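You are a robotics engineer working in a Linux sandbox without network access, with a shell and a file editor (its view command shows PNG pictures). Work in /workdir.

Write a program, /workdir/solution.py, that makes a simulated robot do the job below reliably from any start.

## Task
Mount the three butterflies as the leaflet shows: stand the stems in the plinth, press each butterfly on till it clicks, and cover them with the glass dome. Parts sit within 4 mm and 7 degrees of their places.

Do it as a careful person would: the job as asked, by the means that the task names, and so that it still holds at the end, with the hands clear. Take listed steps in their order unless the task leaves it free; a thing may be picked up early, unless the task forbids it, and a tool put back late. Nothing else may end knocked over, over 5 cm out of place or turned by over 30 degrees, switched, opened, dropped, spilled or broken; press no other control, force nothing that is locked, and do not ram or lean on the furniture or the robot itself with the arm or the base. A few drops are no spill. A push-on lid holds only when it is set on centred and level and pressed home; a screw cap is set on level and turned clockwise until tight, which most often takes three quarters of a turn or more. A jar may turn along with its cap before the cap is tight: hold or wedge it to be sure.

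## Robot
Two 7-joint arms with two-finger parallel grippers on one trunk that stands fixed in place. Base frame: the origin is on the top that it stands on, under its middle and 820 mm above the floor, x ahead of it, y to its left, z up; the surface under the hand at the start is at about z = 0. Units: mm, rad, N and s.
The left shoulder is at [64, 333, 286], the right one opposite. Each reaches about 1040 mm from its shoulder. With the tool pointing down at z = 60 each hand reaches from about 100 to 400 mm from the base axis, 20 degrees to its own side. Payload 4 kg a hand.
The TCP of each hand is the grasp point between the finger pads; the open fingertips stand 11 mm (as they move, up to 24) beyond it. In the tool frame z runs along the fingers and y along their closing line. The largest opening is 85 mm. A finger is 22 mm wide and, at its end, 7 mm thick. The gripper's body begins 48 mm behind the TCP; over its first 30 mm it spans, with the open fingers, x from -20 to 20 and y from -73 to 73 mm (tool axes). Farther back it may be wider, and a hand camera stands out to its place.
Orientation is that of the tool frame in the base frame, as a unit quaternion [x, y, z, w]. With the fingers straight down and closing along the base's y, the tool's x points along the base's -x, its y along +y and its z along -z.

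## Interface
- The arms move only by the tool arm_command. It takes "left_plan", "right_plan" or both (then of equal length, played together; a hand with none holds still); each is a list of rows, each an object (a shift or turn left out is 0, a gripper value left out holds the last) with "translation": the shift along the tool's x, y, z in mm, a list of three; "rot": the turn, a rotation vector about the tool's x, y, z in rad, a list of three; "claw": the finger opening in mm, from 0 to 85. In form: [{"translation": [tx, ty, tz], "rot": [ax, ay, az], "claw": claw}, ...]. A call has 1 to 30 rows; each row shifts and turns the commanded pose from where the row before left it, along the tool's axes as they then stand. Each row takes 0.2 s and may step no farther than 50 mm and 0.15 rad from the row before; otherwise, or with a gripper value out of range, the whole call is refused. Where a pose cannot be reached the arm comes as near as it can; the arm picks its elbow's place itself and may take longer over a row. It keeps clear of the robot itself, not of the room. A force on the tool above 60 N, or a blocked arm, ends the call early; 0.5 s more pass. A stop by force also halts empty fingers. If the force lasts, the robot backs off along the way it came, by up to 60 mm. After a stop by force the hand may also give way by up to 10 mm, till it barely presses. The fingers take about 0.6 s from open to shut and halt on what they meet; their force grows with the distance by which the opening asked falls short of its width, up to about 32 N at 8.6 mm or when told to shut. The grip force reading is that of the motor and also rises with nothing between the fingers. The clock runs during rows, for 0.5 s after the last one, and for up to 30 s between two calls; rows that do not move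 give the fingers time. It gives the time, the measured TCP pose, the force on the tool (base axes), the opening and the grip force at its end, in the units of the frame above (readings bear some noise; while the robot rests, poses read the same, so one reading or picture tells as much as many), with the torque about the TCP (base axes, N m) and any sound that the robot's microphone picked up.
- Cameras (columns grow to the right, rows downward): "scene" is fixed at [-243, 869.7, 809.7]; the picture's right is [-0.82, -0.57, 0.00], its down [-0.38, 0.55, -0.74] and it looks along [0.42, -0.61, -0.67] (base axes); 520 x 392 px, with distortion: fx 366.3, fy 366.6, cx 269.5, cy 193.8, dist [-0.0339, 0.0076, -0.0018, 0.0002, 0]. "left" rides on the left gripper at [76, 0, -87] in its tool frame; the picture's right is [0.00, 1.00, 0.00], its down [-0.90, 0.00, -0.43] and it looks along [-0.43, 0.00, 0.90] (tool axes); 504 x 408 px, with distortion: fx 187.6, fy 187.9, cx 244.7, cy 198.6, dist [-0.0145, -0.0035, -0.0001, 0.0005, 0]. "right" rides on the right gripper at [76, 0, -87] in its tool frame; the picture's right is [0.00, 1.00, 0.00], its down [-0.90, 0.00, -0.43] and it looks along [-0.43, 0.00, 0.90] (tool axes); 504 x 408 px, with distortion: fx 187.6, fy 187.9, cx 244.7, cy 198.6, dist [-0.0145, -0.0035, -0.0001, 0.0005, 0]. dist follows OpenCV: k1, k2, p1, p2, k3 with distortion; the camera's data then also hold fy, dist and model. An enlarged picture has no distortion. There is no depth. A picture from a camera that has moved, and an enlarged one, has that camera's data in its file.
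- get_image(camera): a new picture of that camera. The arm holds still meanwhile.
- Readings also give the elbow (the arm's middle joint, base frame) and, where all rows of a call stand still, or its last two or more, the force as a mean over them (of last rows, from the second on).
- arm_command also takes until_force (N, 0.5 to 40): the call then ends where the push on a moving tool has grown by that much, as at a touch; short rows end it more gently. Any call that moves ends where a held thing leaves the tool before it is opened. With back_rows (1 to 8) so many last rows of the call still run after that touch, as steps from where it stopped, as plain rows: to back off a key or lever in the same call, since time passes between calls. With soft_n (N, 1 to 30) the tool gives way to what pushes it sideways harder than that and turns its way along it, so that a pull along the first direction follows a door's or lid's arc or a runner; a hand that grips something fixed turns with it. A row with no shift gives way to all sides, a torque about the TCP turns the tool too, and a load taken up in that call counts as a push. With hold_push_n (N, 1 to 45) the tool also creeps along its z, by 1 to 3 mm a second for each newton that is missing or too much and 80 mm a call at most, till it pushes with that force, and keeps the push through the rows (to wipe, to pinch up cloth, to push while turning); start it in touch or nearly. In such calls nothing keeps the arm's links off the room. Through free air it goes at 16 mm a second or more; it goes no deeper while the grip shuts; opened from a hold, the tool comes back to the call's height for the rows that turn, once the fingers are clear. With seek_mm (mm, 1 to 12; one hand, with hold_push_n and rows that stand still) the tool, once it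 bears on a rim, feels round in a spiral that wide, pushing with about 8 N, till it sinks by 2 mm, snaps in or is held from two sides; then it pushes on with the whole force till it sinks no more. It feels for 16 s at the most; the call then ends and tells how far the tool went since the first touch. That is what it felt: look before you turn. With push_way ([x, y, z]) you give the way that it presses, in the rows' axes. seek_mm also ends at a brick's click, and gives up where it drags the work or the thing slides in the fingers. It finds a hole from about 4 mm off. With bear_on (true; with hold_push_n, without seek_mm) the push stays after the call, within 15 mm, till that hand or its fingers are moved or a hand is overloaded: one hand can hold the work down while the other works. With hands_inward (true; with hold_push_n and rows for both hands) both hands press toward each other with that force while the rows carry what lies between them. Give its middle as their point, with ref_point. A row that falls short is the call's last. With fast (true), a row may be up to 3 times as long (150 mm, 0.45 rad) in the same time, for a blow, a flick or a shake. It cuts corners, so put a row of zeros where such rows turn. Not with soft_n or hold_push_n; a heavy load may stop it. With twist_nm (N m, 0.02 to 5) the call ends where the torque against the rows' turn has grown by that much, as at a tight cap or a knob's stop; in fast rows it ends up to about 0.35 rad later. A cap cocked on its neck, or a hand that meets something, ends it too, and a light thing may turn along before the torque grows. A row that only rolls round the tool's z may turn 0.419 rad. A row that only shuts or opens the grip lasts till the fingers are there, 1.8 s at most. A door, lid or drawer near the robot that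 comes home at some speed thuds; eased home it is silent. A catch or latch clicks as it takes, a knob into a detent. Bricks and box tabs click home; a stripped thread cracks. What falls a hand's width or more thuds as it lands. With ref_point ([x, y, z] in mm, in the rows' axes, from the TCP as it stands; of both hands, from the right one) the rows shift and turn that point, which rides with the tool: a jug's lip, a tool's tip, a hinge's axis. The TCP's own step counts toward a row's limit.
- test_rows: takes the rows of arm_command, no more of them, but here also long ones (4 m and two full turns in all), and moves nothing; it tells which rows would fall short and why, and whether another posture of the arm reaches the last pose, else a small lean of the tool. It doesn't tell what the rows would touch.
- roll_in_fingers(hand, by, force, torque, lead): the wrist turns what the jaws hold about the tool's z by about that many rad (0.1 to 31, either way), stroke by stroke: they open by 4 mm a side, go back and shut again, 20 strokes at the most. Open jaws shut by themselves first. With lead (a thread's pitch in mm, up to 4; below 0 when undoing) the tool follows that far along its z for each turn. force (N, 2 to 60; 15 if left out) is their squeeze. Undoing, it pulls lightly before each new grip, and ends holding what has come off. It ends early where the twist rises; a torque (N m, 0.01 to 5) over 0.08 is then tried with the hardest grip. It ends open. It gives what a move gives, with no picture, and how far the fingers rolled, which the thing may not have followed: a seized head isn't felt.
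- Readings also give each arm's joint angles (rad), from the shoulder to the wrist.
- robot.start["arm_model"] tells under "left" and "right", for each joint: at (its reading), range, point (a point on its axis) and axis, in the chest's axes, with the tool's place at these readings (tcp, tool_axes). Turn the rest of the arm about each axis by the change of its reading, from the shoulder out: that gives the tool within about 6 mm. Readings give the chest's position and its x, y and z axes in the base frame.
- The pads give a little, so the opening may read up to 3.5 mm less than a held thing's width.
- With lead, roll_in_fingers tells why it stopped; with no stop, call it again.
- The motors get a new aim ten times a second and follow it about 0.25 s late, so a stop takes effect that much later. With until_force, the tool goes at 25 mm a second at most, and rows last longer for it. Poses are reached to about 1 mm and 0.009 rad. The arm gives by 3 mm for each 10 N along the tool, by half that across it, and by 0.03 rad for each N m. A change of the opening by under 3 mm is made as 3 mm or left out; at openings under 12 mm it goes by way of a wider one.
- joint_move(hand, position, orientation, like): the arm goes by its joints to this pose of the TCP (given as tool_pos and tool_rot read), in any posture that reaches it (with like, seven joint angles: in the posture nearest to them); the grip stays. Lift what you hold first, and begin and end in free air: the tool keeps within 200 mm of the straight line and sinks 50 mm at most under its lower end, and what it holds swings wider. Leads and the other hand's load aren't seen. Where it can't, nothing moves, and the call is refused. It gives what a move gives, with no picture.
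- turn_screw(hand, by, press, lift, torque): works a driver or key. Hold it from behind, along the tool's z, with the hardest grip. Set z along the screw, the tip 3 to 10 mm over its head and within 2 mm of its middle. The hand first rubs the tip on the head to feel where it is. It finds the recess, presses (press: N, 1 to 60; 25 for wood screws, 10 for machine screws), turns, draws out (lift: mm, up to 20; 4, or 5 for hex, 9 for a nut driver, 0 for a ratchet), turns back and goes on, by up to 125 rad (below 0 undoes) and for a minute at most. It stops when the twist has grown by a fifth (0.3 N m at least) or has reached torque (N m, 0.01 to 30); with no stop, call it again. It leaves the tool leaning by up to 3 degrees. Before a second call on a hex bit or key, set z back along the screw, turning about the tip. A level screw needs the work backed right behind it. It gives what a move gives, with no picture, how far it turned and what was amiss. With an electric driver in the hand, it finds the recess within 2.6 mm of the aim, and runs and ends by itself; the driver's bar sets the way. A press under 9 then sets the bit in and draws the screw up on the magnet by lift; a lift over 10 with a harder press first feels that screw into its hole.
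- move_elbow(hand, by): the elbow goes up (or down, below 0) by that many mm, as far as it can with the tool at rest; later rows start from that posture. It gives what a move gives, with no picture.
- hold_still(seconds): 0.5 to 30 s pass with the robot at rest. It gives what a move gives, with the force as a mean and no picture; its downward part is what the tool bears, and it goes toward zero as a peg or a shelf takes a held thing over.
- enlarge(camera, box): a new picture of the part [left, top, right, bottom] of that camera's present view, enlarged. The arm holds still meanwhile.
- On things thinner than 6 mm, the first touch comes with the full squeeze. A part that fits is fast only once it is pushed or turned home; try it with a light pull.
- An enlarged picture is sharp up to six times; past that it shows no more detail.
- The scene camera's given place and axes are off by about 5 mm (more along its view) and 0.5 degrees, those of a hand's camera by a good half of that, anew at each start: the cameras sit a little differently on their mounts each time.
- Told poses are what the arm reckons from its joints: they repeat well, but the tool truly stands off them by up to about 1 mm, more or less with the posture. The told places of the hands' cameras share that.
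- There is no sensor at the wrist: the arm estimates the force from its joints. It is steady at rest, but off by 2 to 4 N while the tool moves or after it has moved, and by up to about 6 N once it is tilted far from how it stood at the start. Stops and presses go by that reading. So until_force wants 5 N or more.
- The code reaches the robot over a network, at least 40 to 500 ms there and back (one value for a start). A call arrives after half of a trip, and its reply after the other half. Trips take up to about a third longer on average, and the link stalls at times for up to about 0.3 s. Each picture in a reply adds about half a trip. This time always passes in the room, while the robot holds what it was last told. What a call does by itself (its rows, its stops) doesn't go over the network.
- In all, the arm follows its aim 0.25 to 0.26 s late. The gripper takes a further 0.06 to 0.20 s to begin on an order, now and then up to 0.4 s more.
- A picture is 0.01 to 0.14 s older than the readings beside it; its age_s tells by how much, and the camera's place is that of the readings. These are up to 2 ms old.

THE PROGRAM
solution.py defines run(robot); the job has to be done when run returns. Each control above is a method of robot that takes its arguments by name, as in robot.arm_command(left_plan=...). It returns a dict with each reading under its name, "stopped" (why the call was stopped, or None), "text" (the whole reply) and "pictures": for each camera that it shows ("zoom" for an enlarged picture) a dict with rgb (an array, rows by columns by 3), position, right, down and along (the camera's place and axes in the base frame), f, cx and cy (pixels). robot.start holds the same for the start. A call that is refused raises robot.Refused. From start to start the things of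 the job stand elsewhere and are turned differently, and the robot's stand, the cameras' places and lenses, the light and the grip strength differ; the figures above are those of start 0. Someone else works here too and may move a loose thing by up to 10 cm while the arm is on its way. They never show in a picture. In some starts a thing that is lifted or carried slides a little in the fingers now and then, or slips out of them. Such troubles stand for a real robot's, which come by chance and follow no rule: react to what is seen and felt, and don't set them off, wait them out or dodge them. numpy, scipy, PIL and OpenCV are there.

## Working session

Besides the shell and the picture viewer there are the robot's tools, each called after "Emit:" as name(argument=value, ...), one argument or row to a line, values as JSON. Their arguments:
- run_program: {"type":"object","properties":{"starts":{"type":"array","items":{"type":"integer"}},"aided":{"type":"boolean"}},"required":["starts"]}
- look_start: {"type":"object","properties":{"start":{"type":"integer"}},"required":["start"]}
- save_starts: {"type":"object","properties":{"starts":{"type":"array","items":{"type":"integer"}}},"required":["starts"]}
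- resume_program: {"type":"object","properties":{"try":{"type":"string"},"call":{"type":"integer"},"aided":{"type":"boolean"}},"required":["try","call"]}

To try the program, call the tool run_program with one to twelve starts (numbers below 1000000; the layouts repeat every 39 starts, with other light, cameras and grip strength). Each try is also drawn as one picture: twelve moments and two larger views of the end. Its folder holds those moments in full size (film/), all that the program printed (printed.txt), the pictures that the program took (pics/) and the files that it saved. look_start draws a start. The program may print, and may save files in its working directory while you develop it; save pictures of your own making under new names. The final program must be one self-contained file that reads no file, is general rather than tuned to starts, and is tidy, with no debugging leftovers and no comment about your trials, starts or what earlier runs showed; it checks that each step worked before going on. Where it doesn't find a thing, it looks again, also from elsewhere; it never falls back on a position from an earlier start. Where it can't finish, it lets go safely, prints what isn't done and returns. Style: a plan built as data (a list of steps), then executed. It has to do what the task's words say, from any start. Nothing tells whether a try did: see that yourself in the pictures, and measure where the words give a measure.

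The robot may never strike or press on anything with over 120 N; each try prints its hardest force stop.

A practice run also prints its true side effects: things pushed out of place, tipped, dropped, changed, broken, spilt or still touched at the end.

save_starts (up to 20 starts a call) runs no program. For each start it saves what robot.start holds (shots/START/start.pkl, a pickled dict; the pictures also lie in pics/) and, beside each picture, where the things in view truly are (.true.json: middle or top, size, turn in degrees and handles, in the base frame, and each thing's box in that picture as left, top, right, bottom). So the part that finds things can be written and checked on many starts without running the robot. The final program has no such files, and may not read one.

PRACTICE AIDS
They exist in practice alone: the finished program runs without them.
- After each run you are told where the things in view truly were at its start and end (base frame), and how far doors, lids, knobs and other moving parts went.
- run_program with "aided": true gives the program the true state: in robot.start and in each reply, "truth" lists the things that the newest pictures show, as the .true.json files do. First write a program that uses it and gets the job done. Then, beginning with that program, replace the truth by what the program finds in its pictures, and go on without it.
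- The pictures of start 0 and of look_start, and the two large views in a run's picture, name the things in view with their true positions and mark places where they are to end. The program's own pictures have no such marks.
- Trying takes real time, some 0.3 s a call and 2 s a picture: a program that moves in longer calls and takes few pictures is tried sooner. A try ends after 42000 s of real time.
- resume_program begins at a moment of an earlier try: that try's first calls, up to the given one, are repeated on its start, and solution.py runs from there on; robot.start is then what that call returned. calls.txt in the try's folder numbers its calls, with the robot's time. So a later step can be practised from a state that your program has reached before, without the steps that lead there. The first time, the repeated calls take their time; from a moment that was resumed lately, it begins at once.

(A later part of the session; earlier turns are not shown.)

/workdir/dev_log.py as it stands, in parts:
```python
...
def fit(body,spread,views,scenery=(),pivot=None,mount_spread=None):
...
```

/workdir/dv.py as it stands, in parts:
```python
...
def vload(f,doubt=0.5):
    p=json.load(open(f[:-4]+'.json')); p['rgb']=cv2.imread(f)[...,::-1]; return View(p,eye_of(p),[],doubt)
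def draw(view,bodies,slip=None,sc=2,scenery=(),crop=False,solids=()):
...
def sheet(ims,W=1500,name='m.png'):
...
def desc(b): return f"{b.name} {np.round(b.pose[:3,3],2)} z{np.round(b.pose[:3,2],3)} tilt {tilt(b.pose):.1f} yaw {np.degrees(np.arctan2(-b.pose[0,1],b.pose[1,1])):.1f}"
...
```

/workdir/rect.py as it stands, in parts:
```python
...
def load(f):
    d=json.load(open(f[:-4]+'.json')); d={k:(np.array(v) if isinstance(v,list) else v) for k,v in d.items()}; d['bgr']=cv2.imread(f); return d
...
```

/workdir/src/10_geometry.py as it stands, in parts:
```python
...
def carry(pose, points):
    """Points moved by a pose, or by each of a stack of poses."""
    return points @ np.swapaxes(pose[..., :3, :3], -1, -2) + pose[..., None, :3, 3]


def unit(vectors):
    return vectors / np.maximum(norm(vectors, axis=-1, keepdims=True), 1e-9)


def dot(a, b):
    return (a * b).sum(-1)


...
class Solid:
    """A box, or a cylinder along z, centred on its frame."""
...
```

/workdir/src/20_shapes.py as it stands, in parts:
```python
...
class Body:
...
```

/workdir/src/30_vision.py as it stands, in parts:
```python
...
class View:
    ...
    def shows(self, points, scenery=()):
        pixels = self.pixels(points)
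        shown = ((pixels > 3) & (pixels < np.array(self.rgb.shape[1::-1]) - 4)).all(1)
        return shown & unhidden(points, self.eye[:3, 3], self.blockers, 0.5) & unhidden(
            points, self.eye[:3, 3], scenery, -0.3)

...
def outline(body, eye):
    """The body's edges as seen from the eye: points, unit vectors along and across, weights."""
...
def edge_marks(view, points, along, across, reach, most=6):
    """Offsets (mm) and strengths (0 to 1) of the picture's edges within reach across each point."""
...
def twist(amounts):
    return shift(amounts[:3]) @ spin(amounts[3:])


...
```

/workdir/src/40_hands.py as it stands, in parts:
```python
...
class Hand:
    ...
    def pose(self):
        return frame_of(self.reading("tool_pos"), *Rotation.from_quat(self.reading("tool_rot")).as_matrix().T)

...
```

```bash
cd /workdir && cat src/60_survey.py dev_log.py dev_survey.py dv.py
```

```text
# -------------------------------------------------------------------------------------- survey

# Places to look from, in the board's frame; each further survey uses the next pair.
LOOKOUTS = [{"left": shift(35, 210, 313) @ hanging(180), "right": shift(49, -200, 313) @ hanging(0)},
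            {"left": shift(-30, 170, 290) @ hanging(0), "right": shift(20, -130, 290) @ hanging(270)},
            {"left": shift(40, 300, 280) @ hanging(270), "right": shift(0, -40, 300) @ hanging(0)}]
ROUGH, SURE = 0.4, 0.52    # qualities of a fit: worth a closer look, and to be trusted


def looseness(body, scale=1.0):
    """How far the thing may be off (the spread for a fit), and the pivot for that."""
    if body.name in ("board", "plinth"):
        return np.r_[2 * scale, 2 * scale, 0.3, 0.1, 0.1, 1.5 * scale], body.pose
    if tilt(body.pose) > 30:
        return scale * np.array([2, 2, 2, 6, 6, 6]), body.pose @ shift(0, 0, 22)
    lean = 1.5 if body.name == "dome" else 2.0
    return scale * np.array([1.5, 1.5, 1.2, lean, lean, 5 * (body.name in BUTTERFLIES)]), body.pose


def refit(bench, body, views, scale=1.0, without=()):
    spread, pivot = looseness(body, scale)
    return fit(body, spread, views, bench.scenery(body.name, *without), pivot)


def close_ups(bench, body):
    return [bench.view(hand, body.bounds(8)) for hand in bench.hands]


def stances(name, is_lying):
    """The ways the thing may stand or lie, on the origin."""
    if not is_lying:
        height = {"board": 0, "plinth": BOARD_TOP, "dome": 5}.get(name, 10)
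        yaws = {"board": (0, -3, 3), "plinth": (0, -30, 30)}.get(name, range(0, 180, 30) if name in BUTTERFLIES else [0])
        return [shift(0, 0, height) @ turn("z", yaw) for yaw in yaws]
    headings = np.linspace(0, 360, int(SHAPES[name].length * 0.6), endpoint=False)
    return [shift(0, 0, 12) @ turn("z", heading) @ turn("y", 90) @ shift(0, 0, -22) for heading in headings]


def guesses(bench, missing, tiles):
    """Batches of poses to try: first the rack and the pegs, then what scans of the pictures find."""
    if missing[0] in STEMS or missing[0] in BUTTERFLIES:
        seats = RACK_HOLES if missing[0] in STEMS else PEGS
        yield [Body(missing[-1], bench.board @ shift(seat)) for seat in seats]
        order, step = (True, False) if missing[0] in BUTTERFLIES else (False, True), 1.6
    else:
        order, step = (False,), 3.0
    for is_lying in order:
        for name in list(missing) if missing and missing[0] in STEMS else missing[:1]:
            if name in missing:
                yield [body for view, area in tiles for body in scan(name, stances(name, is_lying), view, area, step)[:5]]


def is_plausible(bench, body):
    """It rests on something low, and is not where another small part is."""
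    parts = [solid for name in bench.things if name in {**STEMS, **BUTTERFLIES} and not bench.holder(name)
             for solid in bench.things[name].solids()]
    is_taken = body.name in {**STEMS, **BUTTERFLIES} and any(solid.distance(body.at(26)) < 3 for solid in parts)
    return -7 < body.bounds()[:, 2].min() < 40 and not is_taken


def find(bench, names, tiles):
    """Find things of one kind: where they were last seen, or else anywhere in the tiles."""
    views, missing, tints = [view for view, _ in tiles], [], {}
    for name in (name for name in names if not bench.holder(name)):
        if name in bench.things:
            result = refit(bench, bench.things[name], close_ups(bench, bench.things[name]), 1.5)
            bench.things[name] = result.body
        if name not in bench.things or result.quality < SURE:
            bench.things.pop(name, None)
            bench.clicked.discard(name)
            missing.append(name)
    sought = list(missing)
    for batch in guesses(bench, missing, tiles) if missing else ():
        fits = [refit(bench, body, views, 2.0) for body in batch if is_plausible(bench, body)]
        for rough in sorted(fits, key=lambda result: -result.quality)[:6]:
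            if missing and rough.quality > ROUGH and is_plausible(bench, rough.body):
                near = close_ups(bench, Body(missing[0], rough.body.pose))
                rivals = missing if names is STEMS else missing[:1]
                result = max((refit(bench, Body(name, rough.body.pose), near) for name in rivals),
                             key=lambda result: result.evidence)
                if result.quality > SURE and is_plausible(bench, result.body):
                    bench.things[result.body.name] = result.body
                    missing.remove(result.body.name)
                    if names is BUTTERFLIES:
                        tints[result.body.name] = tint(result.body, near)
    if tints:
        name_by_colour(bench, tints, sought)
    if missing:
        raise Setback("cannot find the " + " and the ".join(name for name in sought if name not in bench.things))


def name_by_colour(bench, tints, names):
    """Share the names out among newly found butterflies so that their colours fit best."""
    def likeness(choice):
        hues = np.radians([BUTTERFLIES[name] for name in choice])
        return dot(np.c_[np.cos(hues), np.sin(hues)], np.array(list(tints.values()))).sum()

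    poses = [bench.things.pop(name).pose for name in tints]
    for name, pose in zip(max(permutations(names, len(tints)), key=likeness), poses):
        bench.things[name] = Body(name, pose)


def calibrate(bench, hand):
    """Learn how the camera sits on the hand, from the plinth seen with the wrist turned both ways."""
    plinth, views = bench.things["plinth"], []
    side = np.sign(hand.shoulder[1])
    for offset, turns in (((45, 130 * side, 290), (-80, 80)), ((45, 70 * side, 220), (80, -80))):
        spot = plinth.at(0) + offset
        outward = np.degrees(np.arctan2(*(spot - hand.shoulder)[1::-1]))
        for angle in turns:
            pose = shift(spot) @ hanging(outward + angle)
            if hand.scope([pose], hand.cargo(), bench.obstacles(hand))[0] > 10:
                bench.travel(hand, pose)
                views.append(bench.view(hand, plinth.bounds(5)))
                views[-1].doubt = 0.4
    result = fit(plinth, looseness(plinth, 1.5)[0], views, bench.scenery("plinth"), None, [2, 2, 3, 0.3, 0.3, 0.3])
    if len(views) < 2 or result.shares.min() < SURE:
        raise Setback(f"the {hand.side} camera could not be calibrated")
    bench.things["plinth"] = result.body
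    hand.mount_error, hand.doubt = hand.mount_error @ twist(result.slips.mean(0)), 0.8


def survey(bench, count):
    """Look over the table with both hands; count is the number of surveys that have failed in a row."""
    def take_posts():
        for hand in bench.hands:
            bench.travel(hand, bench.board @ LOOKOUTS[count % len(LOOKOUTS)][hand.side])

    def strip(front, back, right, left):
        return carry(bench.board, np.array(list(product((front, back), (right, left), (0, 50))), float))

    take_posts()
    whole = [(bench.view(hand), strip(-200, 160, -300, 400)) for hand in bench.hands]
    for name in ("board", "plinth", "dome"):
        find(bench, [name], whole)
    if not bench.is_calibrated:
        for hand in bench.hands:
            bench.rest(bench.other(hand))
            calibrate(bench, hand)
        bench.is_calibrated = True
        take_posts()
        for name in ("board", "dome"):
            find(bench, [name], whole)
    areas = [strip(-135, 140, y, y + 270) for y in (-235, 15)]
    if count:
        areas = [strip(-200, 150, y, y + 270) for y in (-340, -90, 160)]
    tiles = [(bench.view(hand, area), area) for hand in bench.hands for area in areas]
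    for names in (BUTTERFLIES, STEMS):
        find(bench, names, tiles)


# ---- dev logging
import pickle, time, builtins
LOG=[]; DEV={'n':0,'t0':time.process_time()}
def _sol(S): return [(s.frame,s.half,s.is_round,s.is_clear) for s in S]
def desc(b):
    return f"{b.name} {np.round(b.pose[:3,3],1)} tilt {tilt(b.pose):.1f} yaw {np.degrees(np.arctan2(-b.pose[0,1],b.pose[1,1])):.1f}"
np.set_printoptions(precision=2,suppress=True,linewidth=200)
_call=Link.call
def call(self,control,**k):
    r=_call(self,control,**k); DEV['calls']=DEV.get('calls',0)+1; DEV['link']=self
    if control=='enlarge': r['pictures']['zoom']['id']=DEV['n']; DEV['n']+=1
    if control=='arm_command':
        h='left' if 'left_plan' in k else 'right'
        print(f"  #{DEV['calls']} {h[0]} rows {len(k[h+'_plan'])} {({a:b for a,b in k.items() if 'plan' not in a and a!='push_way'}) or ''} {r[h+'_tool_pos']} F{r[h+'_wrist_force']} gap {r[h+'_finger_gap']} q7 {r.get(h+'_joint angles',[0])[-1]}",(r.get('stopped') or '')[:160],r.get('heard') or '')
    return r
Link.call=call
_vi=View.__init__
def vi(self,picture,*a,**k): _vi(self,picture,*a,**k); self.id=picture.get('id')
View.__init__=vi
_fit=fit
def fit(body,spread,views,scenery=(),pivot=None,mount_spread=None):
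    import sys
    eyes=[v.eye for v in views]
    F=_fit(body,spread,views,scenery,pivot,mount_spread)
    fr=sys._getframe(1); tags=[]
    while fr and len(tags)<3:
        if not fr.f_code.co_name.startswith('<') and fr.f_code.co_name!='refit': tags.append(fr.f_code.co_name)
        fr=fr.f_back
    tr=[t for t in DEV['link'].readings.get('truth') or [] if all(w in t['name'] for w in body.name.split()) and 'size' in t]
    e=''
    if tr: e=f" err {np.round(F.body.at(F.body.shape.length/2)-tr[0]['centre'],1)} tilt {tr[0]['tilt']}"
    if F.quality>.3 or tags[0]!='find': print(f"F{len(LOG)} {tags[0]} {desc(F.body)} q {F.quality:.2f} sh {F.shares} seen {F.seen} pics {[v.id for v in views]} moved {norm(F.body.at(22)-body.at(22)):.1f}{e}")
    LOG.append(dict(tag=tags,name=body.name,pose0=body.pose,spread=spread,pivot=pivot,mount=mount_spread,scenery=_sol(scenery),views=[(v.id,e,v.doubt,_sol(v.blockers)) for v,e in zip(views,eyes)],pose=F.body.pose,shares=F.shares,seen=F.seen,slips=F.slips,quality=F.quality,truth=tr[0] if tr else None,call=DEV['calls']))
    return F
_run=run
def run(robot):
    try: _run(robot)
    finally:
        pickle.dump(LOG,open('log.pkl','wb'))
        print('cpu',round(time.process_time()-DEV['t0']),'pics',DEV['n'])
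        print(('.'*150+'\n')*DEV.get('pad',0),end='')
def run(robot):
    bench=Bench(robot)
    survey(bench,0)
    for b in bench.things.values(): print(desc(b))
import glob,json,pickle,time,sys
exec(''.join(open(f).read() for f in sorted(glob.glob('/workdir/src/[1-8]*.py'))))
def vload(f,doubt=0.5):
    p=json.load(open(f[:-4]+'.json')); p['rgb']=cv2.imread(f)[...,::-1]; return View(p,eye_of(p),[],doubt)
def draw(view,bodies,slip=None,sc=2,scenery=(),crop=False,solids=()):
    v=copy(view)
    if slip is not None: v.eye=view.eye@twist(slip)
    im=cv2.resize(np.uint8(np.clip(view.rgb[...,::-1]*255,0,255)),None,fx=sc,fy=sc,interpolation=cv2.INTER_CUBIC)
    allp=[]
    for b in bodies:
        P,al,ac,w=outline(b,v.eye[:3,3]); sh=v.shows(P,scenery); uv=(v.pixels(P)+.5)*sc-.5
        for q,s in zip(uv,sh):
            if abs(q).max()<5000: cv2.circle(im,tuple(int(round(t*16)) for t in q),16,(255,0,255) if s else (255,255,0),-1,cv2.LINE_AA,4)
        allp.append(uv)
    for s in solids:
        if s.is_round:
            a=np.linspace(0,2*np.pi,25); L=[np.c_[s.half[0]*np.cos(a),s.half[0]*np.sin(a),0*a+z*s.half[2]] for z in (-1,1)]
        else:
            L=[np.array([[1,1,z],[1,-1,z],[-1,-1,z],[-1,1,z],[1,1,z]])*s.half for z in (-1,1)]+[np.array([[x,y,-1],[x,y,1]])*s.half for x in(-1,1) for y in (-1,1)]
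        for l in L:
            P=carry(s.frame,l)
            if (((P-v.eye[:3,3])@v.eye[:3,2])>5).all(): cv2.polylines(im,[np.int32((v.pixels(P)+.5)*sc)],False,(0,255,0),1)
    if crop and allp:
        a=np.vstack(allp); lo=np.maximum(a.min(0)-25,0).astype(int); hi=(a.max(0)+25).astype(int); c=im[lo[1]:max(hi[1],0),lo[0]:max(hi[0],0)]
        if c.size: im=c
    return im
def sheet(ims,W=1500,name='m.png'):
    rows=[];cur=[];w=0
    for i in ims:
        if w+i.shape[1]>W and cur: rows.append(cur);cur=[];w=0
        cur.append(i);w+=i.shape[1]+3
    rows.append(cur)
    R=[np.hstack([np.pad(i,((0,max(j.shape[0] for j in r)-i.shape[0]+3),(0,3),(0,0))) for i in r]) for r in rows]
    M=max(r.shape[1] for r in R)
    cv2.imwrite('/workdir/'+name,np.vstack([np.pad(r,((0,0),(0,M-r.shape[1]),(0,0))) for r in R]))
def desc(b): return f"{b.name} {np.round(b.pose[:3,3],2)} z{np.round(b.pose[:3,2],3)} tilt {tilt(b.pose):.1f} yaw {np.degrees(np.arctan2(-b.pose[0,1],b.pose[1,1])):.1f}"
np.set_printoptions(precision=2,suppress=True,linewidth=160)
def rectify(view,frame,ra,rb,s=14,grid=2,slip=None):
    """frame: y right, z up, plane x=0"""
    v=copy(view)
    if slip is not None: v.eye=view.eye@twist(slip)
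    A=np.arange(ra[0],ra[1],1/s);Bv=np.arange(rb[1],rb[0],-1/s)
    P=frame[:3,3]+A[None,:,None]*frame[:3,1]+Bv[:,None,None]*frame[:3,2]
    im=np.uint8(np.clip(cv2.remap(v.rgb[...,::-1].copy(),np.float32(v.pixels(P)),None,cv2.INTER_CUBIC),0,1)**.8*255); ov=im.copy()
    for t in range(int(np.ceil(ra[0]/grid))*grid,ra[1],grid):
        x=int(round((t-ra[0])*s)); cv2.line(ov,(x,0),(x,im.shape[0]),(255,255,0),1)
        for o in (im,ov): cv2.putText(o,str(t),(x+1,10),0,.33,(0,0,255))
    for t in range(int(np.ceil(rb[0]/grid))*grid,rb[1],grid):
        y=int(round((rb[1]-t)*s)); cv2.line(ov,(0,y),(im.shape[1],y),(255,255,0),1)
        for o in (im,ov): cv2.putText(o,str(t),(0,y-1),0,.33,(0,0,255))
    return cv2.addWeighted(im,.75,ov,.25,0)
```

```bash
cd /workdir && cat start0/pics/000_scene.json | head -c 1500; echo; cat shots/0/pics/000_scene.true.json 2>/dev/null | python3 -c "
import json,sys
for t in json.load(sys.stdin): print({k:v for k,v in t.items() if k!='box'})" | cut -c1-420 | head -30; cat tab.py; ls runs | tail -8; cat runs/015_start0/printed.txt | cut -c1-220 | tail -60
```

```text
{"position": [-243.0, 869.7, 809.7], "right": [-0.8207, -0.5714, 0.0], "down": [-0.3831, 0.5502, -0.7419], "along": [0.4239, -0.6089, -0.6705], "f": 366.3, "cx": 269.5, "cy": 193.8, "fy": 366.6, "dist": [-0.0339, 0.0076, -0.0018, 0.0002, 0], "model": "radial", "age_s": 0.109}
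import json,pickle,sys
for s in range(40):
    T={}
    for c in ['scene','left','right']:
        for t in json.load(open(f'shots/{s}/pics/000_{c}.true.json'))['things']:
            T[t['name']]=t
    d=pickle.load(open(f'shots/{s}/start.pkl','rb'))
    print(s,'L',d['left_tool_pos'],'R',d['right_tool_pos'],'scene',d['pictures']['scene']['position'], d['chest position'])
    for n,t in sorted(T.items()):
        if any(k in n for k in ['stem','butterfly','dome','plinth']):
            print('   ',n,t['centre'],t.get('yaw'),t.get('tilt'),t.get('foot_top_z'),t.get('size'))
009_start26
010_start26
011_start26
012_start14
013_start3
014_start3
015_start0
015_start14
F12 find plinth [ 475.1 -514.2    8. ] tilt 0.0 yaw 30.4 q 0.32 sh [0.37 0.26] seen [1. 1.] pics [0, 1] moved 5.8
F16 find plinth [ 274.  -305.5    7.9] tilt 0.0 yaw 0.3 q 0.81 sh [0.82 0.79] seen [1. 1.] pics [0, 1] moved 0.5
F17 find plinth [ 470.5 -530.1    7.9] tilt 0.0 yaw 3.8 q 0.31 sh [0.35 0.28] seen [1. 1.] pics [0, 1] moved 4.0
F21 find plinth [ 274.1 -305.3    7.9] tilt 0.2 yaw 0.2 q 0.84 sh [0.84 0.85] seen [1. 1.] pics [4, 5] moved 0.5
F22 find dome [ 274.3 -318.9    1.7] tilt 5.0 yaw -0.0 q 0.31 sh [0.28 0.33] seen [0.34 0.38] pics [0, 1] moved 4.9 err [  77.3 -212.1   -7.2] tilt 0
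F23 find dome [196.2 -99.4   4.1] tilt 0.4 yaw 0.0 q 0.56 sh [0.56 0.56] seen [0.6  0.62] pics [0, 1] moved 1.3 err [-0.4 -0.6 -4.4] tilt 0
F24 find dome [ 282.3 -303.1    1.9] tilt 3.4 yaw -0.0 q 0.34 sh [0.29 0.38] seen [0.36 0.4 ] pics [0, 1] moved 4.1 err [  80.9 -203.6   -6.8] tilt 0
F26 find dome [ 475.1 -531.4    6.7] tilt 5.1 yaw 0.0 q 0.41 sh [0.52 0.34] seen [0.65 1.  ] pics [0, 1] moved 8.1 err [ 271.2 -433.2   -2.1] tilt 0
F29 find dome [ 261.6 -310.7    4.4] tilt 4.0 yaw -0.0 q 0.36 sh [0.37 0.34] seen [0.42 0.36] pics [0, 1] moved 2.3 err [  65.7 -218.    -4.3] tilt 0
F30 find dome [192.7 -97.5   2.5] tilt 0.1 yaw -0.0 q 0.56 sh [0.53 0.6 ] seen [0.65 0.65] pics [0, 1] moved 2.8 err [-3.3  1.7 -6. ] tilt 0
F32 find dome [193.7 -98.1   3. ] tilt 0.4 yaw 0.0 q 0.70 sh [0.68 0.72] seen [0.65 0.64] pics [6, 7] moved 1.2 err [-3.   0.9 -5.5] tilt 0
  #11 r rows 5  [274.6, -609.5, 329.9] F[-0.1, -1.1, -0.1] gap 85.1 q7 1.178  
  #12 l rows 6  [318.5, -176.1, 297.4] F[4.8, -0.9, 0.1] gap 85.1 q7 1.484  
  #14 l rows 24  [318.7, -175.2, 297.6] F[2.9, -0.4, -1.7] gap 85.1 q7 -1.077  
  #16 l rows 3  [319.0, -235.9, 228.0] F[3.3, -2.0, 0.0] gap 85.1 q7 -1.103  
  #18 l rows 24  [318.9, -235.5, 228.5] F[2.8, -1.5, 0.5] gap 85.1 q7 1.503  
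F33 calibrate plinth [ 273.5 -305.4    7.9] tilt 0.3 yaw 0.0 q 0.85 sh [0.84 0.83 0.84 0.88] seen [1. 1. 1. 1.] pics [8, 9, 10, 11] moved 0.6 err [-1.5  0.6 -0.1] tilt 0
  #20 l rows 22  [293.1, 180.4, 319.1] F[2.7, -0.5, -0.6] gap 85.1 q7 -0.703  
  #21 r rows 16  [319.0, -436.3, 297.4] F[0.6, -1.3, 0.4] gap 85.1 q7 -0.506  
  #23 r rows 24  [319.3, -435.9, 297.6] F[0.6, -0.9, 1.6] gap 85.1 q7 1.628  
  #25 r rows 3  [317.7, -374.7, 227.9] F[-0.4, -1.1, -0.3] gap 85.1 q7 1.569  
  #27 r rows 25  [318.4, -375.5, 228.2] F[1.5, -0.2, 0.7] gap 85.1 q7 -0.431  
F34 calibrate plinth [ 274.5 -305.9    7.9] tilt 0.3 yaw 0.1 q 0.87 sh [0.84 0.86 0.92 0.86] seen [1. 1. 1. 1.] pics [12, 13, 14, 15] moved 1.2 err [-0.5  0.  -0.1] tilt 0
  #29 l rows 27  [308.8, -39.8, 311.6] F[2.9, 1.0, 0.1] gap 85.1 q7 2.313  
  #30 r rows 14  [323.4, -449.2, 312.8] F[-0.1, -1.6, 0.0] gap 85.1 q7 0.712  
F35 find board [ 274.  -249.5   -0.2] tilt 0.0 yaw 0.0 q 0.87 sh [0.85 0.89] seen [1. 1.] pics [16, 17] moved 0.3
F36 find dome [195.6 -98.7   5.2] tilt 0.4 yaw 0.0 q 0.69 sh [0.67 0.71] seen [0.64 0.8 ] pics [18, 19] moved 3.0 err [-1.   0.4 -3.3] tilt 0
F37 find yellow butterfly [ 211.4 -421.    13.3] tilt 0.9 yaw -0.1 q 0.63 sh [0.74 0.   0.52 0.  ] seen [0.82 0.   0.9  0.  ] pics [20, 21, 22, 23] moved 2.6 err [-43.3   0.   -2.7] tilt 0
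F38 find yellow butterfly [ 253.7 -421.3   12.9] tilt 1.3 yaw 0.2 q 0.62 sh [0.59 0.   0.64 0.  ] seen [0.76 0.   0.91 0.  ] pics [20, 21, 22, 23] moved 3.0 err [-1.7  0.1 -3.1] tilt 0
F40 find blue butterfly [ 212.  -421.3   13.8] tilt 0.9 yaw 0.5 q 0.71 sh [0.74 0.68] seen [0.78 0.93] pics [24, 25] moved 0.5 err [-1.1  0.  -2.2] tilt 0
F41 find orange butterfly [ 254.1 -421.5   13.7] tilt 1.3 yaw 0.5 q 0.71 sh [0.72 0.71] seen [0.77 0.94] pics [26, 27] moved 1.1 err [  70.1 -223.    23.7] tilt 104
F46 find yellow butterfly [ 204.5 -198.4   14.1] tilt 104.2 yaw 178.3 q 0.59 sh [0.58 0.57 0.62 0.59] seen [1. 1. 1. 1.] pics [20, 21, 22, 23] moved 3.4 err [-71.9 223.3 -29.3] tilt 0
F51 find yellow butterfly [ 166.2 -220.8    2. ] tilt 76.4 yaw 58.2 q 0.32 sh [0.32 0.3  0.34 0.33] seen [1.   1.   0.99 0.99] pics [20, 21, 22, 23] moved 7.2 err [-78.6 219.  -30.8] tilt 0
F54 find yellow butterfly [ 204.6 -198.4   14.2] tilt 104.2 yaw 178.3 q 0.59 sh [0.58 0.57 0.61 0.59] seen [1. 1. 1. 1.] pics [20, 21, 22, 23] moved 4.9 err [-71.8 223.2 -29.2] tilt 0
F56 find yellow butterfly [177.9 -36.2  -4. ] tilt 54.5 yaw -66.9 q 0.30 sh [0.   0.13 0.   0.5 ] seen [0.   1.   0.   0.85] pics [20, 21, 22, 23] moved 4.7 err [-67.2 369.9 -29.3] tilt 0
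F59 find yellow butterfly [ 204.6 -198.1   15.2] tilt 104.1 yaw 178.4 q 0.72 sh [0.66 0.79] seen [1. 1.] pics [28, 29] moved 1.1 err [-71.7 223.5 -28.2] tilt 0
F60 find short stem [ 239.8 -204.7   11.3] tilt 3.7 yaw -0.0 q 0.46 sh [0.34 0.36 0.59 0.58] seen [0.93 0.93 0.81 0.81] pics [20, 21, 22, 23] moved 1.5 err [ -51.1 -147.5    2.8] tilt 0
F62 find short stem [ 312.8 -200.7   10.5] tilt 4.2 yaw -0.0 q 0.46 sh [0.43 0.42 0.48 0.51] seen [0.85 0.85 0.83 0.83] pics [20, 21, 22, 23] moved 1.6 err [  23.6 -146.2    1.9] tilt 0
F63 find long stem [ 313.8 -202.4   10.5] tilt 0.2 yaw 0.0 q 0.78 sh [0.76 0.8 ] seen [0.92 0.89] pics [30, 31] moved 0.4 err [-1.1  0.5 -2. ] tilt 0
F64 find medium stem [ 313.7 -202.    10.4] tilt 1.0 yaw 0.0 q 0.65 sh [0.62 0.68] seen [0.9  0.86] pics [30, 31] moved 0.4 err [75.   0.4 -2.1] tilt 0
F65 find short stem [ 313.6 -202.1   10.4] tilt 1.0 yaw 0.0 q 0.57 sh [0.55 0.58] seen [0.87 0.82] pics [30, 31] moved 0.4 err [  23.8 -146.4    1.9] tilt 0
F66 find medium stem [ 238.1 -203.    10.5] tilt 0.2 yaw 0.0 q 0.79 sh [0.77 0.82] seen [0.91 0.86] pics [32, 33] moved 1.2 err [-0.8 -0.1 -2. ] tilt 0
F67 find short stem [ 238.5 -203.5   10.9] tilt 1.0 yaw 0.0 q 0.62 sh [0.59 0.65] seen [0.89 0.81] pics [32, 33] moved 0.9 err [ -51.7 -147.1    2.4] tilt 0
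F71 find short stem [ 323.8 -275.6   11.6] tilt 8.2 yaw 0.1 q 0.34 sh [0.3  0.3  0.36 0.38] seen [0.85 0.85 0.92 0.92] pics [20, 21, 22, 23] moved 2.2 err [  33.2 -222.8    2.9] tilt 0
F74 find short stem [289.  -54.7   6.3] tilt 1.5 yaw -0.0 q 0.56 sh [0.   0.46 0.   0.67] seen [0.   1.   0.   0.93] pics [20, 21, 22, 23] moved 3.8 err [-0.9  0.7 -2.2] tilt 0
F77 find short stem [ 301.3 -422.5    9.4] tilt 3.9 yaw -0.0 q 0.49 sh [0.11 0.   0.83 0.  ] seen [0.91 0.   1.   0.  ] pics [20, 21, 22, 23] moved 2.0 err [  12.8 -366.8    0.8] tilt 0
F78 find short stem [ 221.9 -422.4    8.7] tilt 2.1 yaw -0.0 q 0.38 sh [0.31 0.   0.44 0.  ] seen [1. 0. 1. 0.] pics [20, 21, 22, 23] moved 2.8 err [ -67.8 -367.1    0.2] tilt 0
F79 find short stem [ 262.  -421.6    9.6] tilt 4.4 yaw -0.1 q 0.38 sh [0.26 0.   0.5  0.  ] seen [0.89 0.   1.   0.  ] pics [20, 21, 22, 23] moved 1.5 err [ -26.7 -366.7    1. ] tilt 0
F82 find short stem [289.3 -55.4   6.5] tilt 0.8 yaw 0.0 q 0.59 sh [0.   0.49 0.   0.69] seen [0.   1.   0.   0.93] pics [20, 21, 22, 23] moved 5.2 err [-0.7  0.3 -2. ] tilt 0
F86 find short stem [288.9 -55.2   6.1] tilt 0.5 yaw 0.0 q 0.72 sh [0.69 0.74] seen [1.   0.93] pics [34, 35] moved 0.6 err [-1.1  0.6 -2.4] tilt 0
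board [ 274.  -249.5   -0.2] tilt 0.0 yaw 0.0
plinth [ 274.5 -305.9    7.9] tilt 0.3 yaw 0.1
dome [195.6 -98.7   5.2] tilt 0.4 yaw 0.0
blue butterfly [ 212.  -421.3   13.8] tilt 0.9 yaw 0.5
yellow butterfly [ 254.1 -421.5   13.7] tilt 1.3 yaw 0.5
orange butterfly [ 204.6 -198.1   15.2] tilt 104.1 yaw 178.4
long stem [ 313.8 -202.4   10.5] tilt 0.2 yaw 0.0
medium stem [ 238.1 -203.    10.5] tilt 0.2 yaw 0.0
short stem [288.9 -55.2   6.1] tilt 0.5 yaw 0.0
cpu 36 pics 36Traceback (most recent call last):
  File "<string>", line 3, in <module>
    for t in json.load(sys.stdin): print({k:v for k,v in t.items() if k!='box'})
                                                         ^^^^^^^
AttributeError: 'str' object has no attribute 'items'
```

View /workdir/start0/pics/000_scene.png

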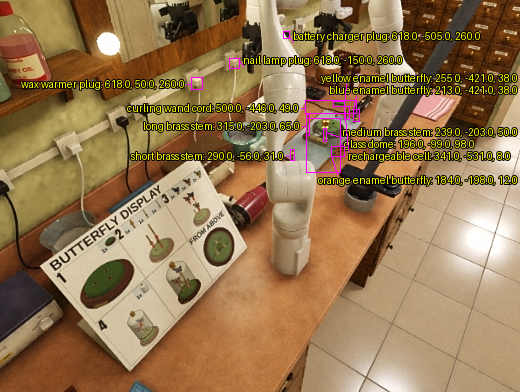

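```bash
cd /workdir && python3 -c "
import json
T={}
for c in ['scene','left','right']:
    for t in json.load(open(f'shots/0/pics/000_{c}.true.json'))['things']: T[t['name']]=t
for n,t in T.items():
    if any(k in n for k in ['stem','butterfly','dome','plinth','board']): print({k:v for k,v in t.items() if k!='box'})
"; cat > lg.py <<'E'
from dv import *
import os
class Log:
    def __init__(s,d):
        s.d=d if os.path.isdir(d) else glob.glob(f'/workdir/runs/{d}*')[0]
        s.L=pickle.load(open(s.d+'/log.pkl','rb')); s.files=sorted(glob.glob(s.d+'/pics/*zoom*.png'))
    def sol(s,S): return [Solid(*x) for x in S]
    def view(s,spec,raw=False):
        i,eye,doubt,bl=spec; v=vload(s.files[i],doubt); v.blockers=s.sol(bl); v.id=i
        v.raw=v.eye
        if not raw: v.eye=eye
        return v
    def views(s,k,raw=False): return [s.view(x,raw) for x in s.L[k]['views']]
    def body(s,k,key='pose'): return Body(s.L[k]['name'],s.L[k][key])
    def ims(s,k,sc=2,crop=True,key='pose',extra=()):
        e=s.L[k]
        return [draw(v,[s.body(k,key)]+[s.body(j) for j in extra],sl,sc,s.sol(e['scenery']),crop) for v,sl in zip(s.views(k),e['slips'])]
if __name__=='__main__':
    g=Log(sys.argv[1]); sc=float(sys.argv[2]); ims=[]
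    for k in sys.argv[3:]:
        ims+=g.ims(int(k.rstrip('f')),sc,not k.endswith('f'))
    sheet(ims)
E
cat > t8.py <<'E'
from lg import *
for d in ['015_start0','015_start14']:
    g=Log(d)
    for k,e in enumerate(g.L):
        if e['quality']>.66 and len(e['views'])!=4 or e['tag'][0]=='calibrate':
            print(k,e['tag'][0],desc(g.body(k)),round(e['quality'],2)); print('    ',(e['slips']*[1,1,1,57.3,57.3,57.3]).round(2).tolist()[:2])
E
python3 t8.py
```

```text
{'name': 'long brass stem', 'centre': [315.0, -203.0, 65.0], 'size': [13.0, 13.0, 105.0], 'yaw': -90.0, 'tilt': 0, 'foot_top_z': [12.0, 117.0]}
{'name': 'medium brass stem', 'centre': [239.0, -203.0, 50.0], 'size': [13.0, 13.0, 75.0], 'yaw': -90.0, 'tilt': 0, 'foot_top_z': [12.0, 87.0]}
{'name': 'short brass stem', 'centre': [290.0, -56.0, 31.0], 'size': [13.0, 13.0, 45.0], 'yaw': -31.0, 'tilt': 0, 'foot_top_z': [8.0, 53.0]}
{'name': 'glass dome', 'centre': [196.0, -99.0, 98.0], 'size': [111.0, 111.0, 179.0], 'yaw': -83.0, 'tilt': 0, 'foot_top_z': [8.0, 187.0]}
{'name': 'blue enamel butterfly', 'centre': [213.0, -421.0, 38.0], 'size': [46.0, 12.0, 44.0], 'yaw': -90.0, 'tilt': 0, 'foot_top_z': [16.0, 60.0]}
{'name': 'orange enamel butterfly', 'centre': [184.0, -198.0, 12.0], 'size': [46.0, 12.0, 44.0], 'yaw': -92.0, 'tilt': 104, 'foot_top_z': [0.0, 23.0]}
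{'name': 'yellow enamel butterfly', 'centre': [255.0, -421.0, 38.0], 'size': [46.0, 12.0, 44.0], 'yaw': -90.0, 'tilt': 0, 'foot_top_z': [16.0, 60.0]}
0 find board [ 274.4  -249.47   -0.02] z[-0. -0.  1.] tilt 0.0 yaw 0.1 0.87
     [[-0.61, 1.01, -1.28, 0.0, 0.0, 0.0], [-1.16, 0.67, -0.68, 0.0, 0.0, 0.0]]
5 find board [ 274.4  -250.13   -0.02] z[-0. -0.  1.] tilt 0.0 yaw 0.1 0.87
     [[-1.27, 1.02, -1.28, 0.0, 0.0, 0.0], [-0.5, 0.66, -0.67, 0.0, 0.0, 0.0]]
10 find board [ 274.21 -249.64   -0.05] z[ 0. -0.  1.] tilt 0.1 yaw 0.1 0.85
     [[-1.04, 0.38, -1.85, 0.0, 0.0, 0.0], [-1.43, -0.61, -0.76, 0.0, 0.0, 0.0]]
11 find plinth [ 274.   -304.82    7.94] z[-0.  0.  1.] tilt 0.0 yaw 0.3 0.81
     [[0.61, 1.23, -2.87, 0.0, 0.0, 0.0], [-0.71, 0.81, -2.63, 0.0, 0.0, 0.0]]
16 find plinth [ 274.01 -305.5     7.94] z[-0.  0.  1.] tilt 0.0 yaw 0.3 0.81
     [[-0.03, 1.26, -2.91, 0.0, 0.0, 0.0], [-0.04, 0.8, -2.6, 0.0, 0.0, 0.0]]
21 find plinth [ 274.06 -305.34    7.92] z[0. 0. 1.] tilt 0.2 yaw 0.2 0.84
     [[-0.75, 0.34, -2.77, 0.0, 0.0, 0.0], [-1.92, -0.71, -0.26, 0.0, 0.0, 0.0]]
32 find dome [193.67 -98.14   3.02] z[-0.01  0.    1.  ] tilt 0.4 yaw 0.0 0.7
     [[0.95, -2.69, -1.29, 0.0, 0.0, 0.0], [-1.65, -0.64, 3.29, 0.0, 0.0, 0.0]]
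33 calibrate plinth [ 273.47 -305.44    7.9 ] z[0. 0. 1.] tilt 0.3 yaw 0.0 0.85
     [[-0.73, 0.31, -1.46, 0.09, -0.03, 0.05], [-0.71, 0.6, -1.85, 0.09, -0.03, 0.05]]
34 calibrate plinth [ 274.47 -305.94    7.9 ] z[ 0.01 -0.    1.  ] tilt 0.3 yaw 0.1 0.87
     [[-1.08, 0.4, 0.14, 0.13, -0.05, 0.13], [-0.91, -0.02, 0.45, 0.13, -0.05, 0.13]]
35 find board [ 274.04 -249.48   -0.17] z[ 0. -0.  1.] tilt 0.0 yaw 0.0 0.87
     [[-0.51, 0.65, 0.31, 0.0, 0.0, 0.0], [-0.49, 1.03, -0.52, 0.0, 0.0, 0.0]]
36 find dome [195.58 -98.75   5.19] z[-0.01  0.    1.  ] tilt 0.4 yaw 0.0 0.69
     [[0.6, -0.38, 0.17, 0.0, 0.0, 0.0], [0.52, -0.07, 0.08, 0.0, 0.0, 0.0]]
40 find blue butterfly [ 211.99 -421.3    13.78] z[-0.    0.01  1.  ] tilt 0.9 yaw 0.5 0.71
     [[-0.15, 0.31, -0.21, 0.0, 0.0, 0.0], [-0.22, 0.08, 0.65, 0.0, 0.0, 0.0]]
41 find orange butterfly [ 254.13 -421.46   13.75] z[-0.    0.02  1.  ] tilt 1.3 yaw 0.5 0.71
     [[-0.18, 0.32, -0.22, 0.0, 0.0, 0.0], [-0.23, 0.0, 0.77, 0.0, 0.0, 0.0]]
59 find yellow butterfly [ 204.62 -198.1    15.16] z[-0.97  0.03 -0.24] tilt 104.1 yaw 178.4 0.72
     [[-0.29, -0.39, 0.78, 0.0, 0.0, 0.0], [-0.25, 0.31, -0.63, 0.0, 0.0, 0.0]]
63 find long stem [ 313.83 -202.39   10.49] z[ 0. -0.  1.] tilt 0.2 yaw 0.0 0.78
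     [[0.08, -0.14, 0.03, 0.0, 0.0, 0.0], [-0.39, 0.18, 0.07, 0.0, 0.0, 0.0]]
66 find medium stem [ 238.12 -203.02   10.49] z[ 0. -0.  1.] tilt 0.2 yaw 0.0 0.79
     [[-0.25, 0.41, -0.01, 0.0, 0.0, 0.0], [0.24, -0.04, -0.16, 0.0, 0.0, 0.0]]
86 find short stem [288.9  -55.17   6.1 ] z[ 0.   -0.01  1.  ] tilt 0.5 yaw 0.0 0.72
     [[-0.08, -0.09, 0.06, 0.0, 0.0, 0.0], [-0.02, -0.05, -0.31, 0.0, 0.0, 0.0]]
0 find board [ 277.58 -248.69   -0.02] z[ 0. -0.  1.] tilt 0.1 yaw 0.1 0.87
     [[-0.78, 0.97, -3.62, 0.0, 0.0, 0.0], [-2.57, -1.26, 1.14, 0.0, 0.0, 0.0]]
5 find board [ 277.59 -250.02   -0.02] z[ 0. -0.  1.] tilt 0.1 yaw 0.1 0.87
     [[-2.1, 0.97, -3.62, 0.0, 0.0, 0.0], [-1.26, -1.26, 1.14, 0.0, 0.0, 0.0]]
10 find board [ 277.46 -249.93   -0.04] z[ 0. -0.  1.] tilt 0.2 yaw 0.1 0.86
     [[-1.98, 0.54, -4.42, 0.0, 0.0, 0.0], [-1.78, -2.37, 0.98, 0.0, 0.0, 0.0]]
11 find plinth [ 277.17 -304.59    7.95] z[-0.  0.  1.] tilt 0.0 yaw 0.2 0.81
     [[-0.31, 0.84, -4.58, 0.0, 0.0, 0.0], [-1.49, -1.13, -0.87, 0.0, 0.0, 0.0]]
15 find plinth [ 280.51 -306.58    7.95] z[-0.  0.  1.] tilt 0.0 yaw 0.1 0.81
     [[-2.3, 3.81, -3.1, 0.0, 0.0, 0.0], [0.44, -4.13, -2.14, 0.0, 0.0, 0.0]]
16 find plinth [ 277.18 -305.27    7.95] z[-0.  0.  1.] tilt 0.0 yaw 0.2 0.81
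     [[-0.94, 0.88, -4.64, 0.0, 0.0, 0.0], [-0.81, -1.13, -0.86, 0.0, 0.0, 0.0]]
21 find plinth [ 279.05 -306.16    7.94] z[0. 0. 1.] tilt 0.2 yaw 0.1 0.87
     [[-2.73, 1.53, -3.64, 0.0, 0.0, 0.0], [-1.78, -4.19, 0.7, 0.0, 0.0, 0.0]]
23 find dome [ 242.54 -106.24    4.1 ] z[-0.01  0.    1.  ] tilt 0.3 yaw -0.0 0.71
     [[1.95, 0.45, -3.52, 0.0, 0.0, 0.0], [0.23, -3.61, 0.42, 0.0, 0.0, 0.0]]
28 find dome [ 239.11 -104.9     3.89] z[ 0.01 -0.01  1.  ] tilt 0.8 yaw -0.0 0.7
     [[1.44, -0.51, -4.55, 0.0, 0.0, 0.0], [1.05, -2.57, 1.15, 0.0, 0.0, 0.0]]
32 find dome [ 241.87 -106.42    4.39] z[0. 0. 1.] tilt 0.1 yaw -0.0 0.87
     [[0.41, -1.01, -1.3, 0.0, 0.0, 0.0], [-0.28, -4.86, 0.55, 0.0, 0.0, 0.0]]
33 calibrate plinth [ 275.79 -305.63    7.94] z[0. 0. 1.] tilt 0.3 yaw 0.1 0.9
     [[-1.31, -2.64, -3.41, -0.11, -0.12, -0.1], [-1.36, -2.57, -3.8, -0.11, -0.12, -0.1]]
34 calibrate plinth [ 275.18 -306.31    7.96] z[ 0. -0.  1.] tilt 0.2 yaw 0.1 0.88
     [[-1.4, 1.89, 3.18, 0.33, -0.07, 0.03], [-1.48, 1.43, 3.32, 0.33, -0.07, 0.03]]
35 find board [ 275.83 -249.84   -0.3 ] z[ 0. -0.  1.] tilt 0.1 yaw 0.0 0.87
     [[0.04, 0.52, -0.95, 0.0, 0.0, 0.0], [0.05, 0.29, -0.74, 0.0, 0.0, 0.0]]
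40 find blue butterfly [ 256.   -420.93   14.55] z[-0.    0.01  1.  ] tilt 0.3 yaw 0.1 0.74
     [[-0.3, -0.31, -0.58, 0.0, 0.0, 0.0], [-0.3, -0.71, 0.41, 0.0, 0.0, 0.0]]
41 find orange butterfly [ 297.86 -420.53   14.66] z[-0.   -0.01  1.  ] tilt 0.3 yaw -0.3 0.7
     [[-0.32, -0.4, -0.46, 0.0, 0.0, 0.0], [-0.28, -0.56, -0.08, 0.0, 0.0, 0.0]]
62 find yellow butterfly [ 197.62 -420.04   13.67] z[ 0.01  0.99 -0.12] tilt 97.0 yaw 89.6 0.75
     [[-0.04, -0.42, -0.36, 0.0, 0.0, 0.0], [-0.03, -0.65, 0.05, 0.0, 0.0, 0.0]]
68 find short stem [ 277.53 -202.64   10.7 ] z[ 0.   -0.01  1.  ] tilt 0.5 yaw 0.0 0.72
     [[-0.1, -0.52, -0.22, 0.0, 0.0, 0.0], [-0.08, -0.45, -0.24, 0.0, 0.0, 0.0]]
69 find long stem [ 315.58 -202.68   10.99] z[-0. -0.  1.] tilt 0.1 yaw 0.0 0.83
     [[-0.23, -0.57, -0.23, 0.0, 0.0, 0.0], [-0.18, -0.39, -0.44, 0.0, 0.0, 0.0]]
70 find medium stem [ 315.68 -202.89   11.33] z[-0.  0.  1.] tilt 0.3 yaw 0.0 0.68
     [[-0.41, -0.47, -0.21, 0.0, 0.0, 0.0], [-0.42, -0.35, -0.22, 0.0, 0.0, 0.0]]
71 find medium stem [ 239.94 -203.26   11.2 ] z[ 0. -0.  1.] tilt 0.2 yaw 0.0 0.73
     [[-0.49, 0.13, -0.46, 0.0, 0.0, 0.0], [0.13, -0.55, -0.32, 0.0, 0.0, 0.0]]
```

```bash
cd /workdir && cat > t9.py <<'E'
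from lg import *
import dv
G=[Log(d) for d in ['015_start0','015_start14']]
def resid(b,views,slips,scen):
    out={}
    for v,sl in zip(views,slips):
        v=copy(v); v.eye=v.eye@twist(sl)
        P,al,ac,w=outline(b,v.eye[:3,3]); sh=v.shows(P,scen); P,al,ac=P[sh],al[sh],ac[sh]
        pl,st,px=edge_marks(v,P,al,ac,1.0)
        sc=st*np.exp(-.5*(pl/.5)**2); j=sc.argmax(1); r=pl[np.arange(len(j)),j]; s=sc.max(1)
        L=carry(inv(b.pose),P); rad=norm(L[:,:2],axis=1)
        outw=unit(L*[1,1,0])@b.pose[:3,:3].T
        for key in set(zip(rad.round(1)*(rad>40),L[:,2].round(1))):
            m=(abs(rad.round(1)*(rad>40)-key[0])<.01)&(abs(L[:,2].round(1)-key[1])<.01)&(s>.2)
            out.setdefault(key,[]).append(np.c_[dot(outw,ac),ac[:,2],r][m])
    for key,x in sorted(out.items()):
        x=np.vstack(x)
        if len(x)>10: print('    ring',np.array(key),len(x),'dr,dz',np.linalg.lstsq(x[:,:2],x[:,2],rcond=None)[0])
for g in G:
    for k in (33,34):
        e=g.L[k]; V=g.views(k); b=g.body(k,'pose0'); S=g.sol(e['scenery'])
        for dz in (0,-1.7):
            W=[copy(v) for v in V]
            m=e['slips'].mean(0)+[0,0,dz,0,0,0]
            for w in W: w.eye=w.eye@twist(m)
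            F=fit(b,e['spread'],W,S,None,[2,2,.01,.3,.3,.3]); print(k,dz,desc(F.body),round(F.quality,3),F.slips.mean(0)+m)
            resid(F.body,W,F.slips,S)
E
python3 t9.py
```

```text
33 0 plinth [ 273.43 -305.42    7.91] z[0. 0. 1.] tilt 0.3 yaw -0.0 0.848 [-0.74  0.55 -1.7   0.   -0.    0.  ]
    ring [ 0.  26.2] 552 dr,dz [-0.11  0.11]
    ring [48.7 16. ] 61 dr,dz [-0.05 -0.22]
    ring [48.7 24.2] 404 dr,dz [ 0.21 -0.45]
    ring [63.7 10. ] 261 dr,dz [-0.15  0.36]
    ring [64.  0.] 45 dr,dz [-0.6  -1.22]
33 -1.7 plinth [ 273.42 -305.49    9.02] z[0.01 0.   1.  ] tilt 0.3 yaw -0.0 0.849 [-0.65  0.81 -2.86  0.   -0.    0.  ]
    ring [ 0.  26.2] 552 dr,dz [-0.11  0.11]
    ring [48.7 16. ] 61 dr,dz [-0.03 -0.22]
    ring [48.7 24.2] 404 dr,dz [ 0.22 -0.46]
    ring [63.7 10. ] 262 dr,dz [-0.13  0.35]
    ring [64. -0.] 70 dr,dz [-0.54 -0.89]
34 0 plinth [ 274.58 -305.89    7.9 ] z[ 0.01 -0.    1.  ] tilt 0.3 yaw 0.0 0.872 [-0.87  0.13  0.12  0.   -0.    0.  ]
    ring [ 0.  26.2] 552 dr,dz [-0.11  0.09]
    ring [48.7 16. ] 73 dr,dz [-0.04 -0.22]
    ring [48.7 24.2] 404 dr,dz [ 0.15 -0.41]
    ring [63.7 10. ] 264 dr,dz [-0.06  0.35]
    ring [64.  0.] 63 dr,dz [-0.42 -0.39]
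34 -1.7 plinth [ 274.61 -305.86    9.03] z[ 0.01 -0.    1.  ] tilt 0.3 yaw 0.0 0.873 [-0.93  0.53 -1.02  0.   -0.    0.  ]
    ring [ 0.  26.2] 552 dr,dz [-0.1  0.1]
    ring [48.7 16. ] 73 dr,dz [-0.05 -0.3 ]
    ring [48.7 24.2] 404 dr,dz [ 0.16 -0.41]
    ring [63.7 10. ] 263 dr,dz [-0.04  0.34]
    ring [64.  0.] 79 dr,dz [-0.39 -0.39]
33 0 plinth [ 275.88 -305.67    7.94] z[0. 0. 1.] tilt 0.3 yaw 0.1 0.901 [-1.39 -2.69 -3.65 -0.   -0.   -0.  ]
    ring [ 0.  26.2] 552 dr,dz [-0.1   0.08]
    ring [48.7 16. ] 63 dr,dz [-0.11 -0.39]
    ring [48.7 24.2] 404 dr,dz [ 0.09 -0.44]
    ring [63.7 10. ] 263 dr,dz [-0.07  0.58]
    ring [64.  0.] 73 dr,dz [-0.33 -0.33]
33 -1.7 plinth [ 275.87 -305.73    9.05] z[0. 0. 1.] tilt 0.3 yaw 0.1 0.9 [-1.32 -2.41 -4.8  -0.   -0.   -0.  ]
    ring [ 0.  26.2] 552 dr,dz [-0.1   0.08]
    ring [48.7 16. ] 63 dr,dz [-0.1  -0.39]
    ring [48.7 24.2] 404 dr,dz [ 0.1  -0.44]
    ring [63.7 10. ] 263 dr,dz [-0.05  0.58]
    ring [64. -0.] 73 dr,dz [-0.31 -0.33]
34 0 plinth [ 275.2  -306.29    7.96] z[ 0. -0.  1.] tilt 0.2 yaw 0.1 0.879 [-1.41  1.7   3.17  0.01 -0.    0.  ]
    ring [ 0.  26.2] 552 dr,dz [-0.11  0.09]
    ring [48.7 16. ] 73 dr,dz [-0.09 -0.42]
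    ring [48.7 24.2] 404 dr,dz [ 0.14 -0.4 ]
    ring [63.7 10. ] 264 dr,dz [-0.05  0.35]
    ring [64.  0.] 86 dr,dz [-0.39 -0.46]
34 -1.7 plinth [ 275.23 -306.27    9.1 ] z[ 0. -0.  1.] tilt 0.3 yaw 0.0 0.879 [-1.46  2.1   2.03  0.01 -0.    0.  ]
    ring [ 0.  26.2] 552 dr,dz [-0.1   0.09]
    ring [48.7 16. ] 73 dr,dz [-0.08 -0.43]
    ring [48.7 24.2] 404 dr,dz [ 0.14 -0.4 ]
    ring [63.7 10. ] 264 dr,dz [-0.04  0.34]
    ring [64.  0.] 86 dr,dz [-0.37 -0.46]
```

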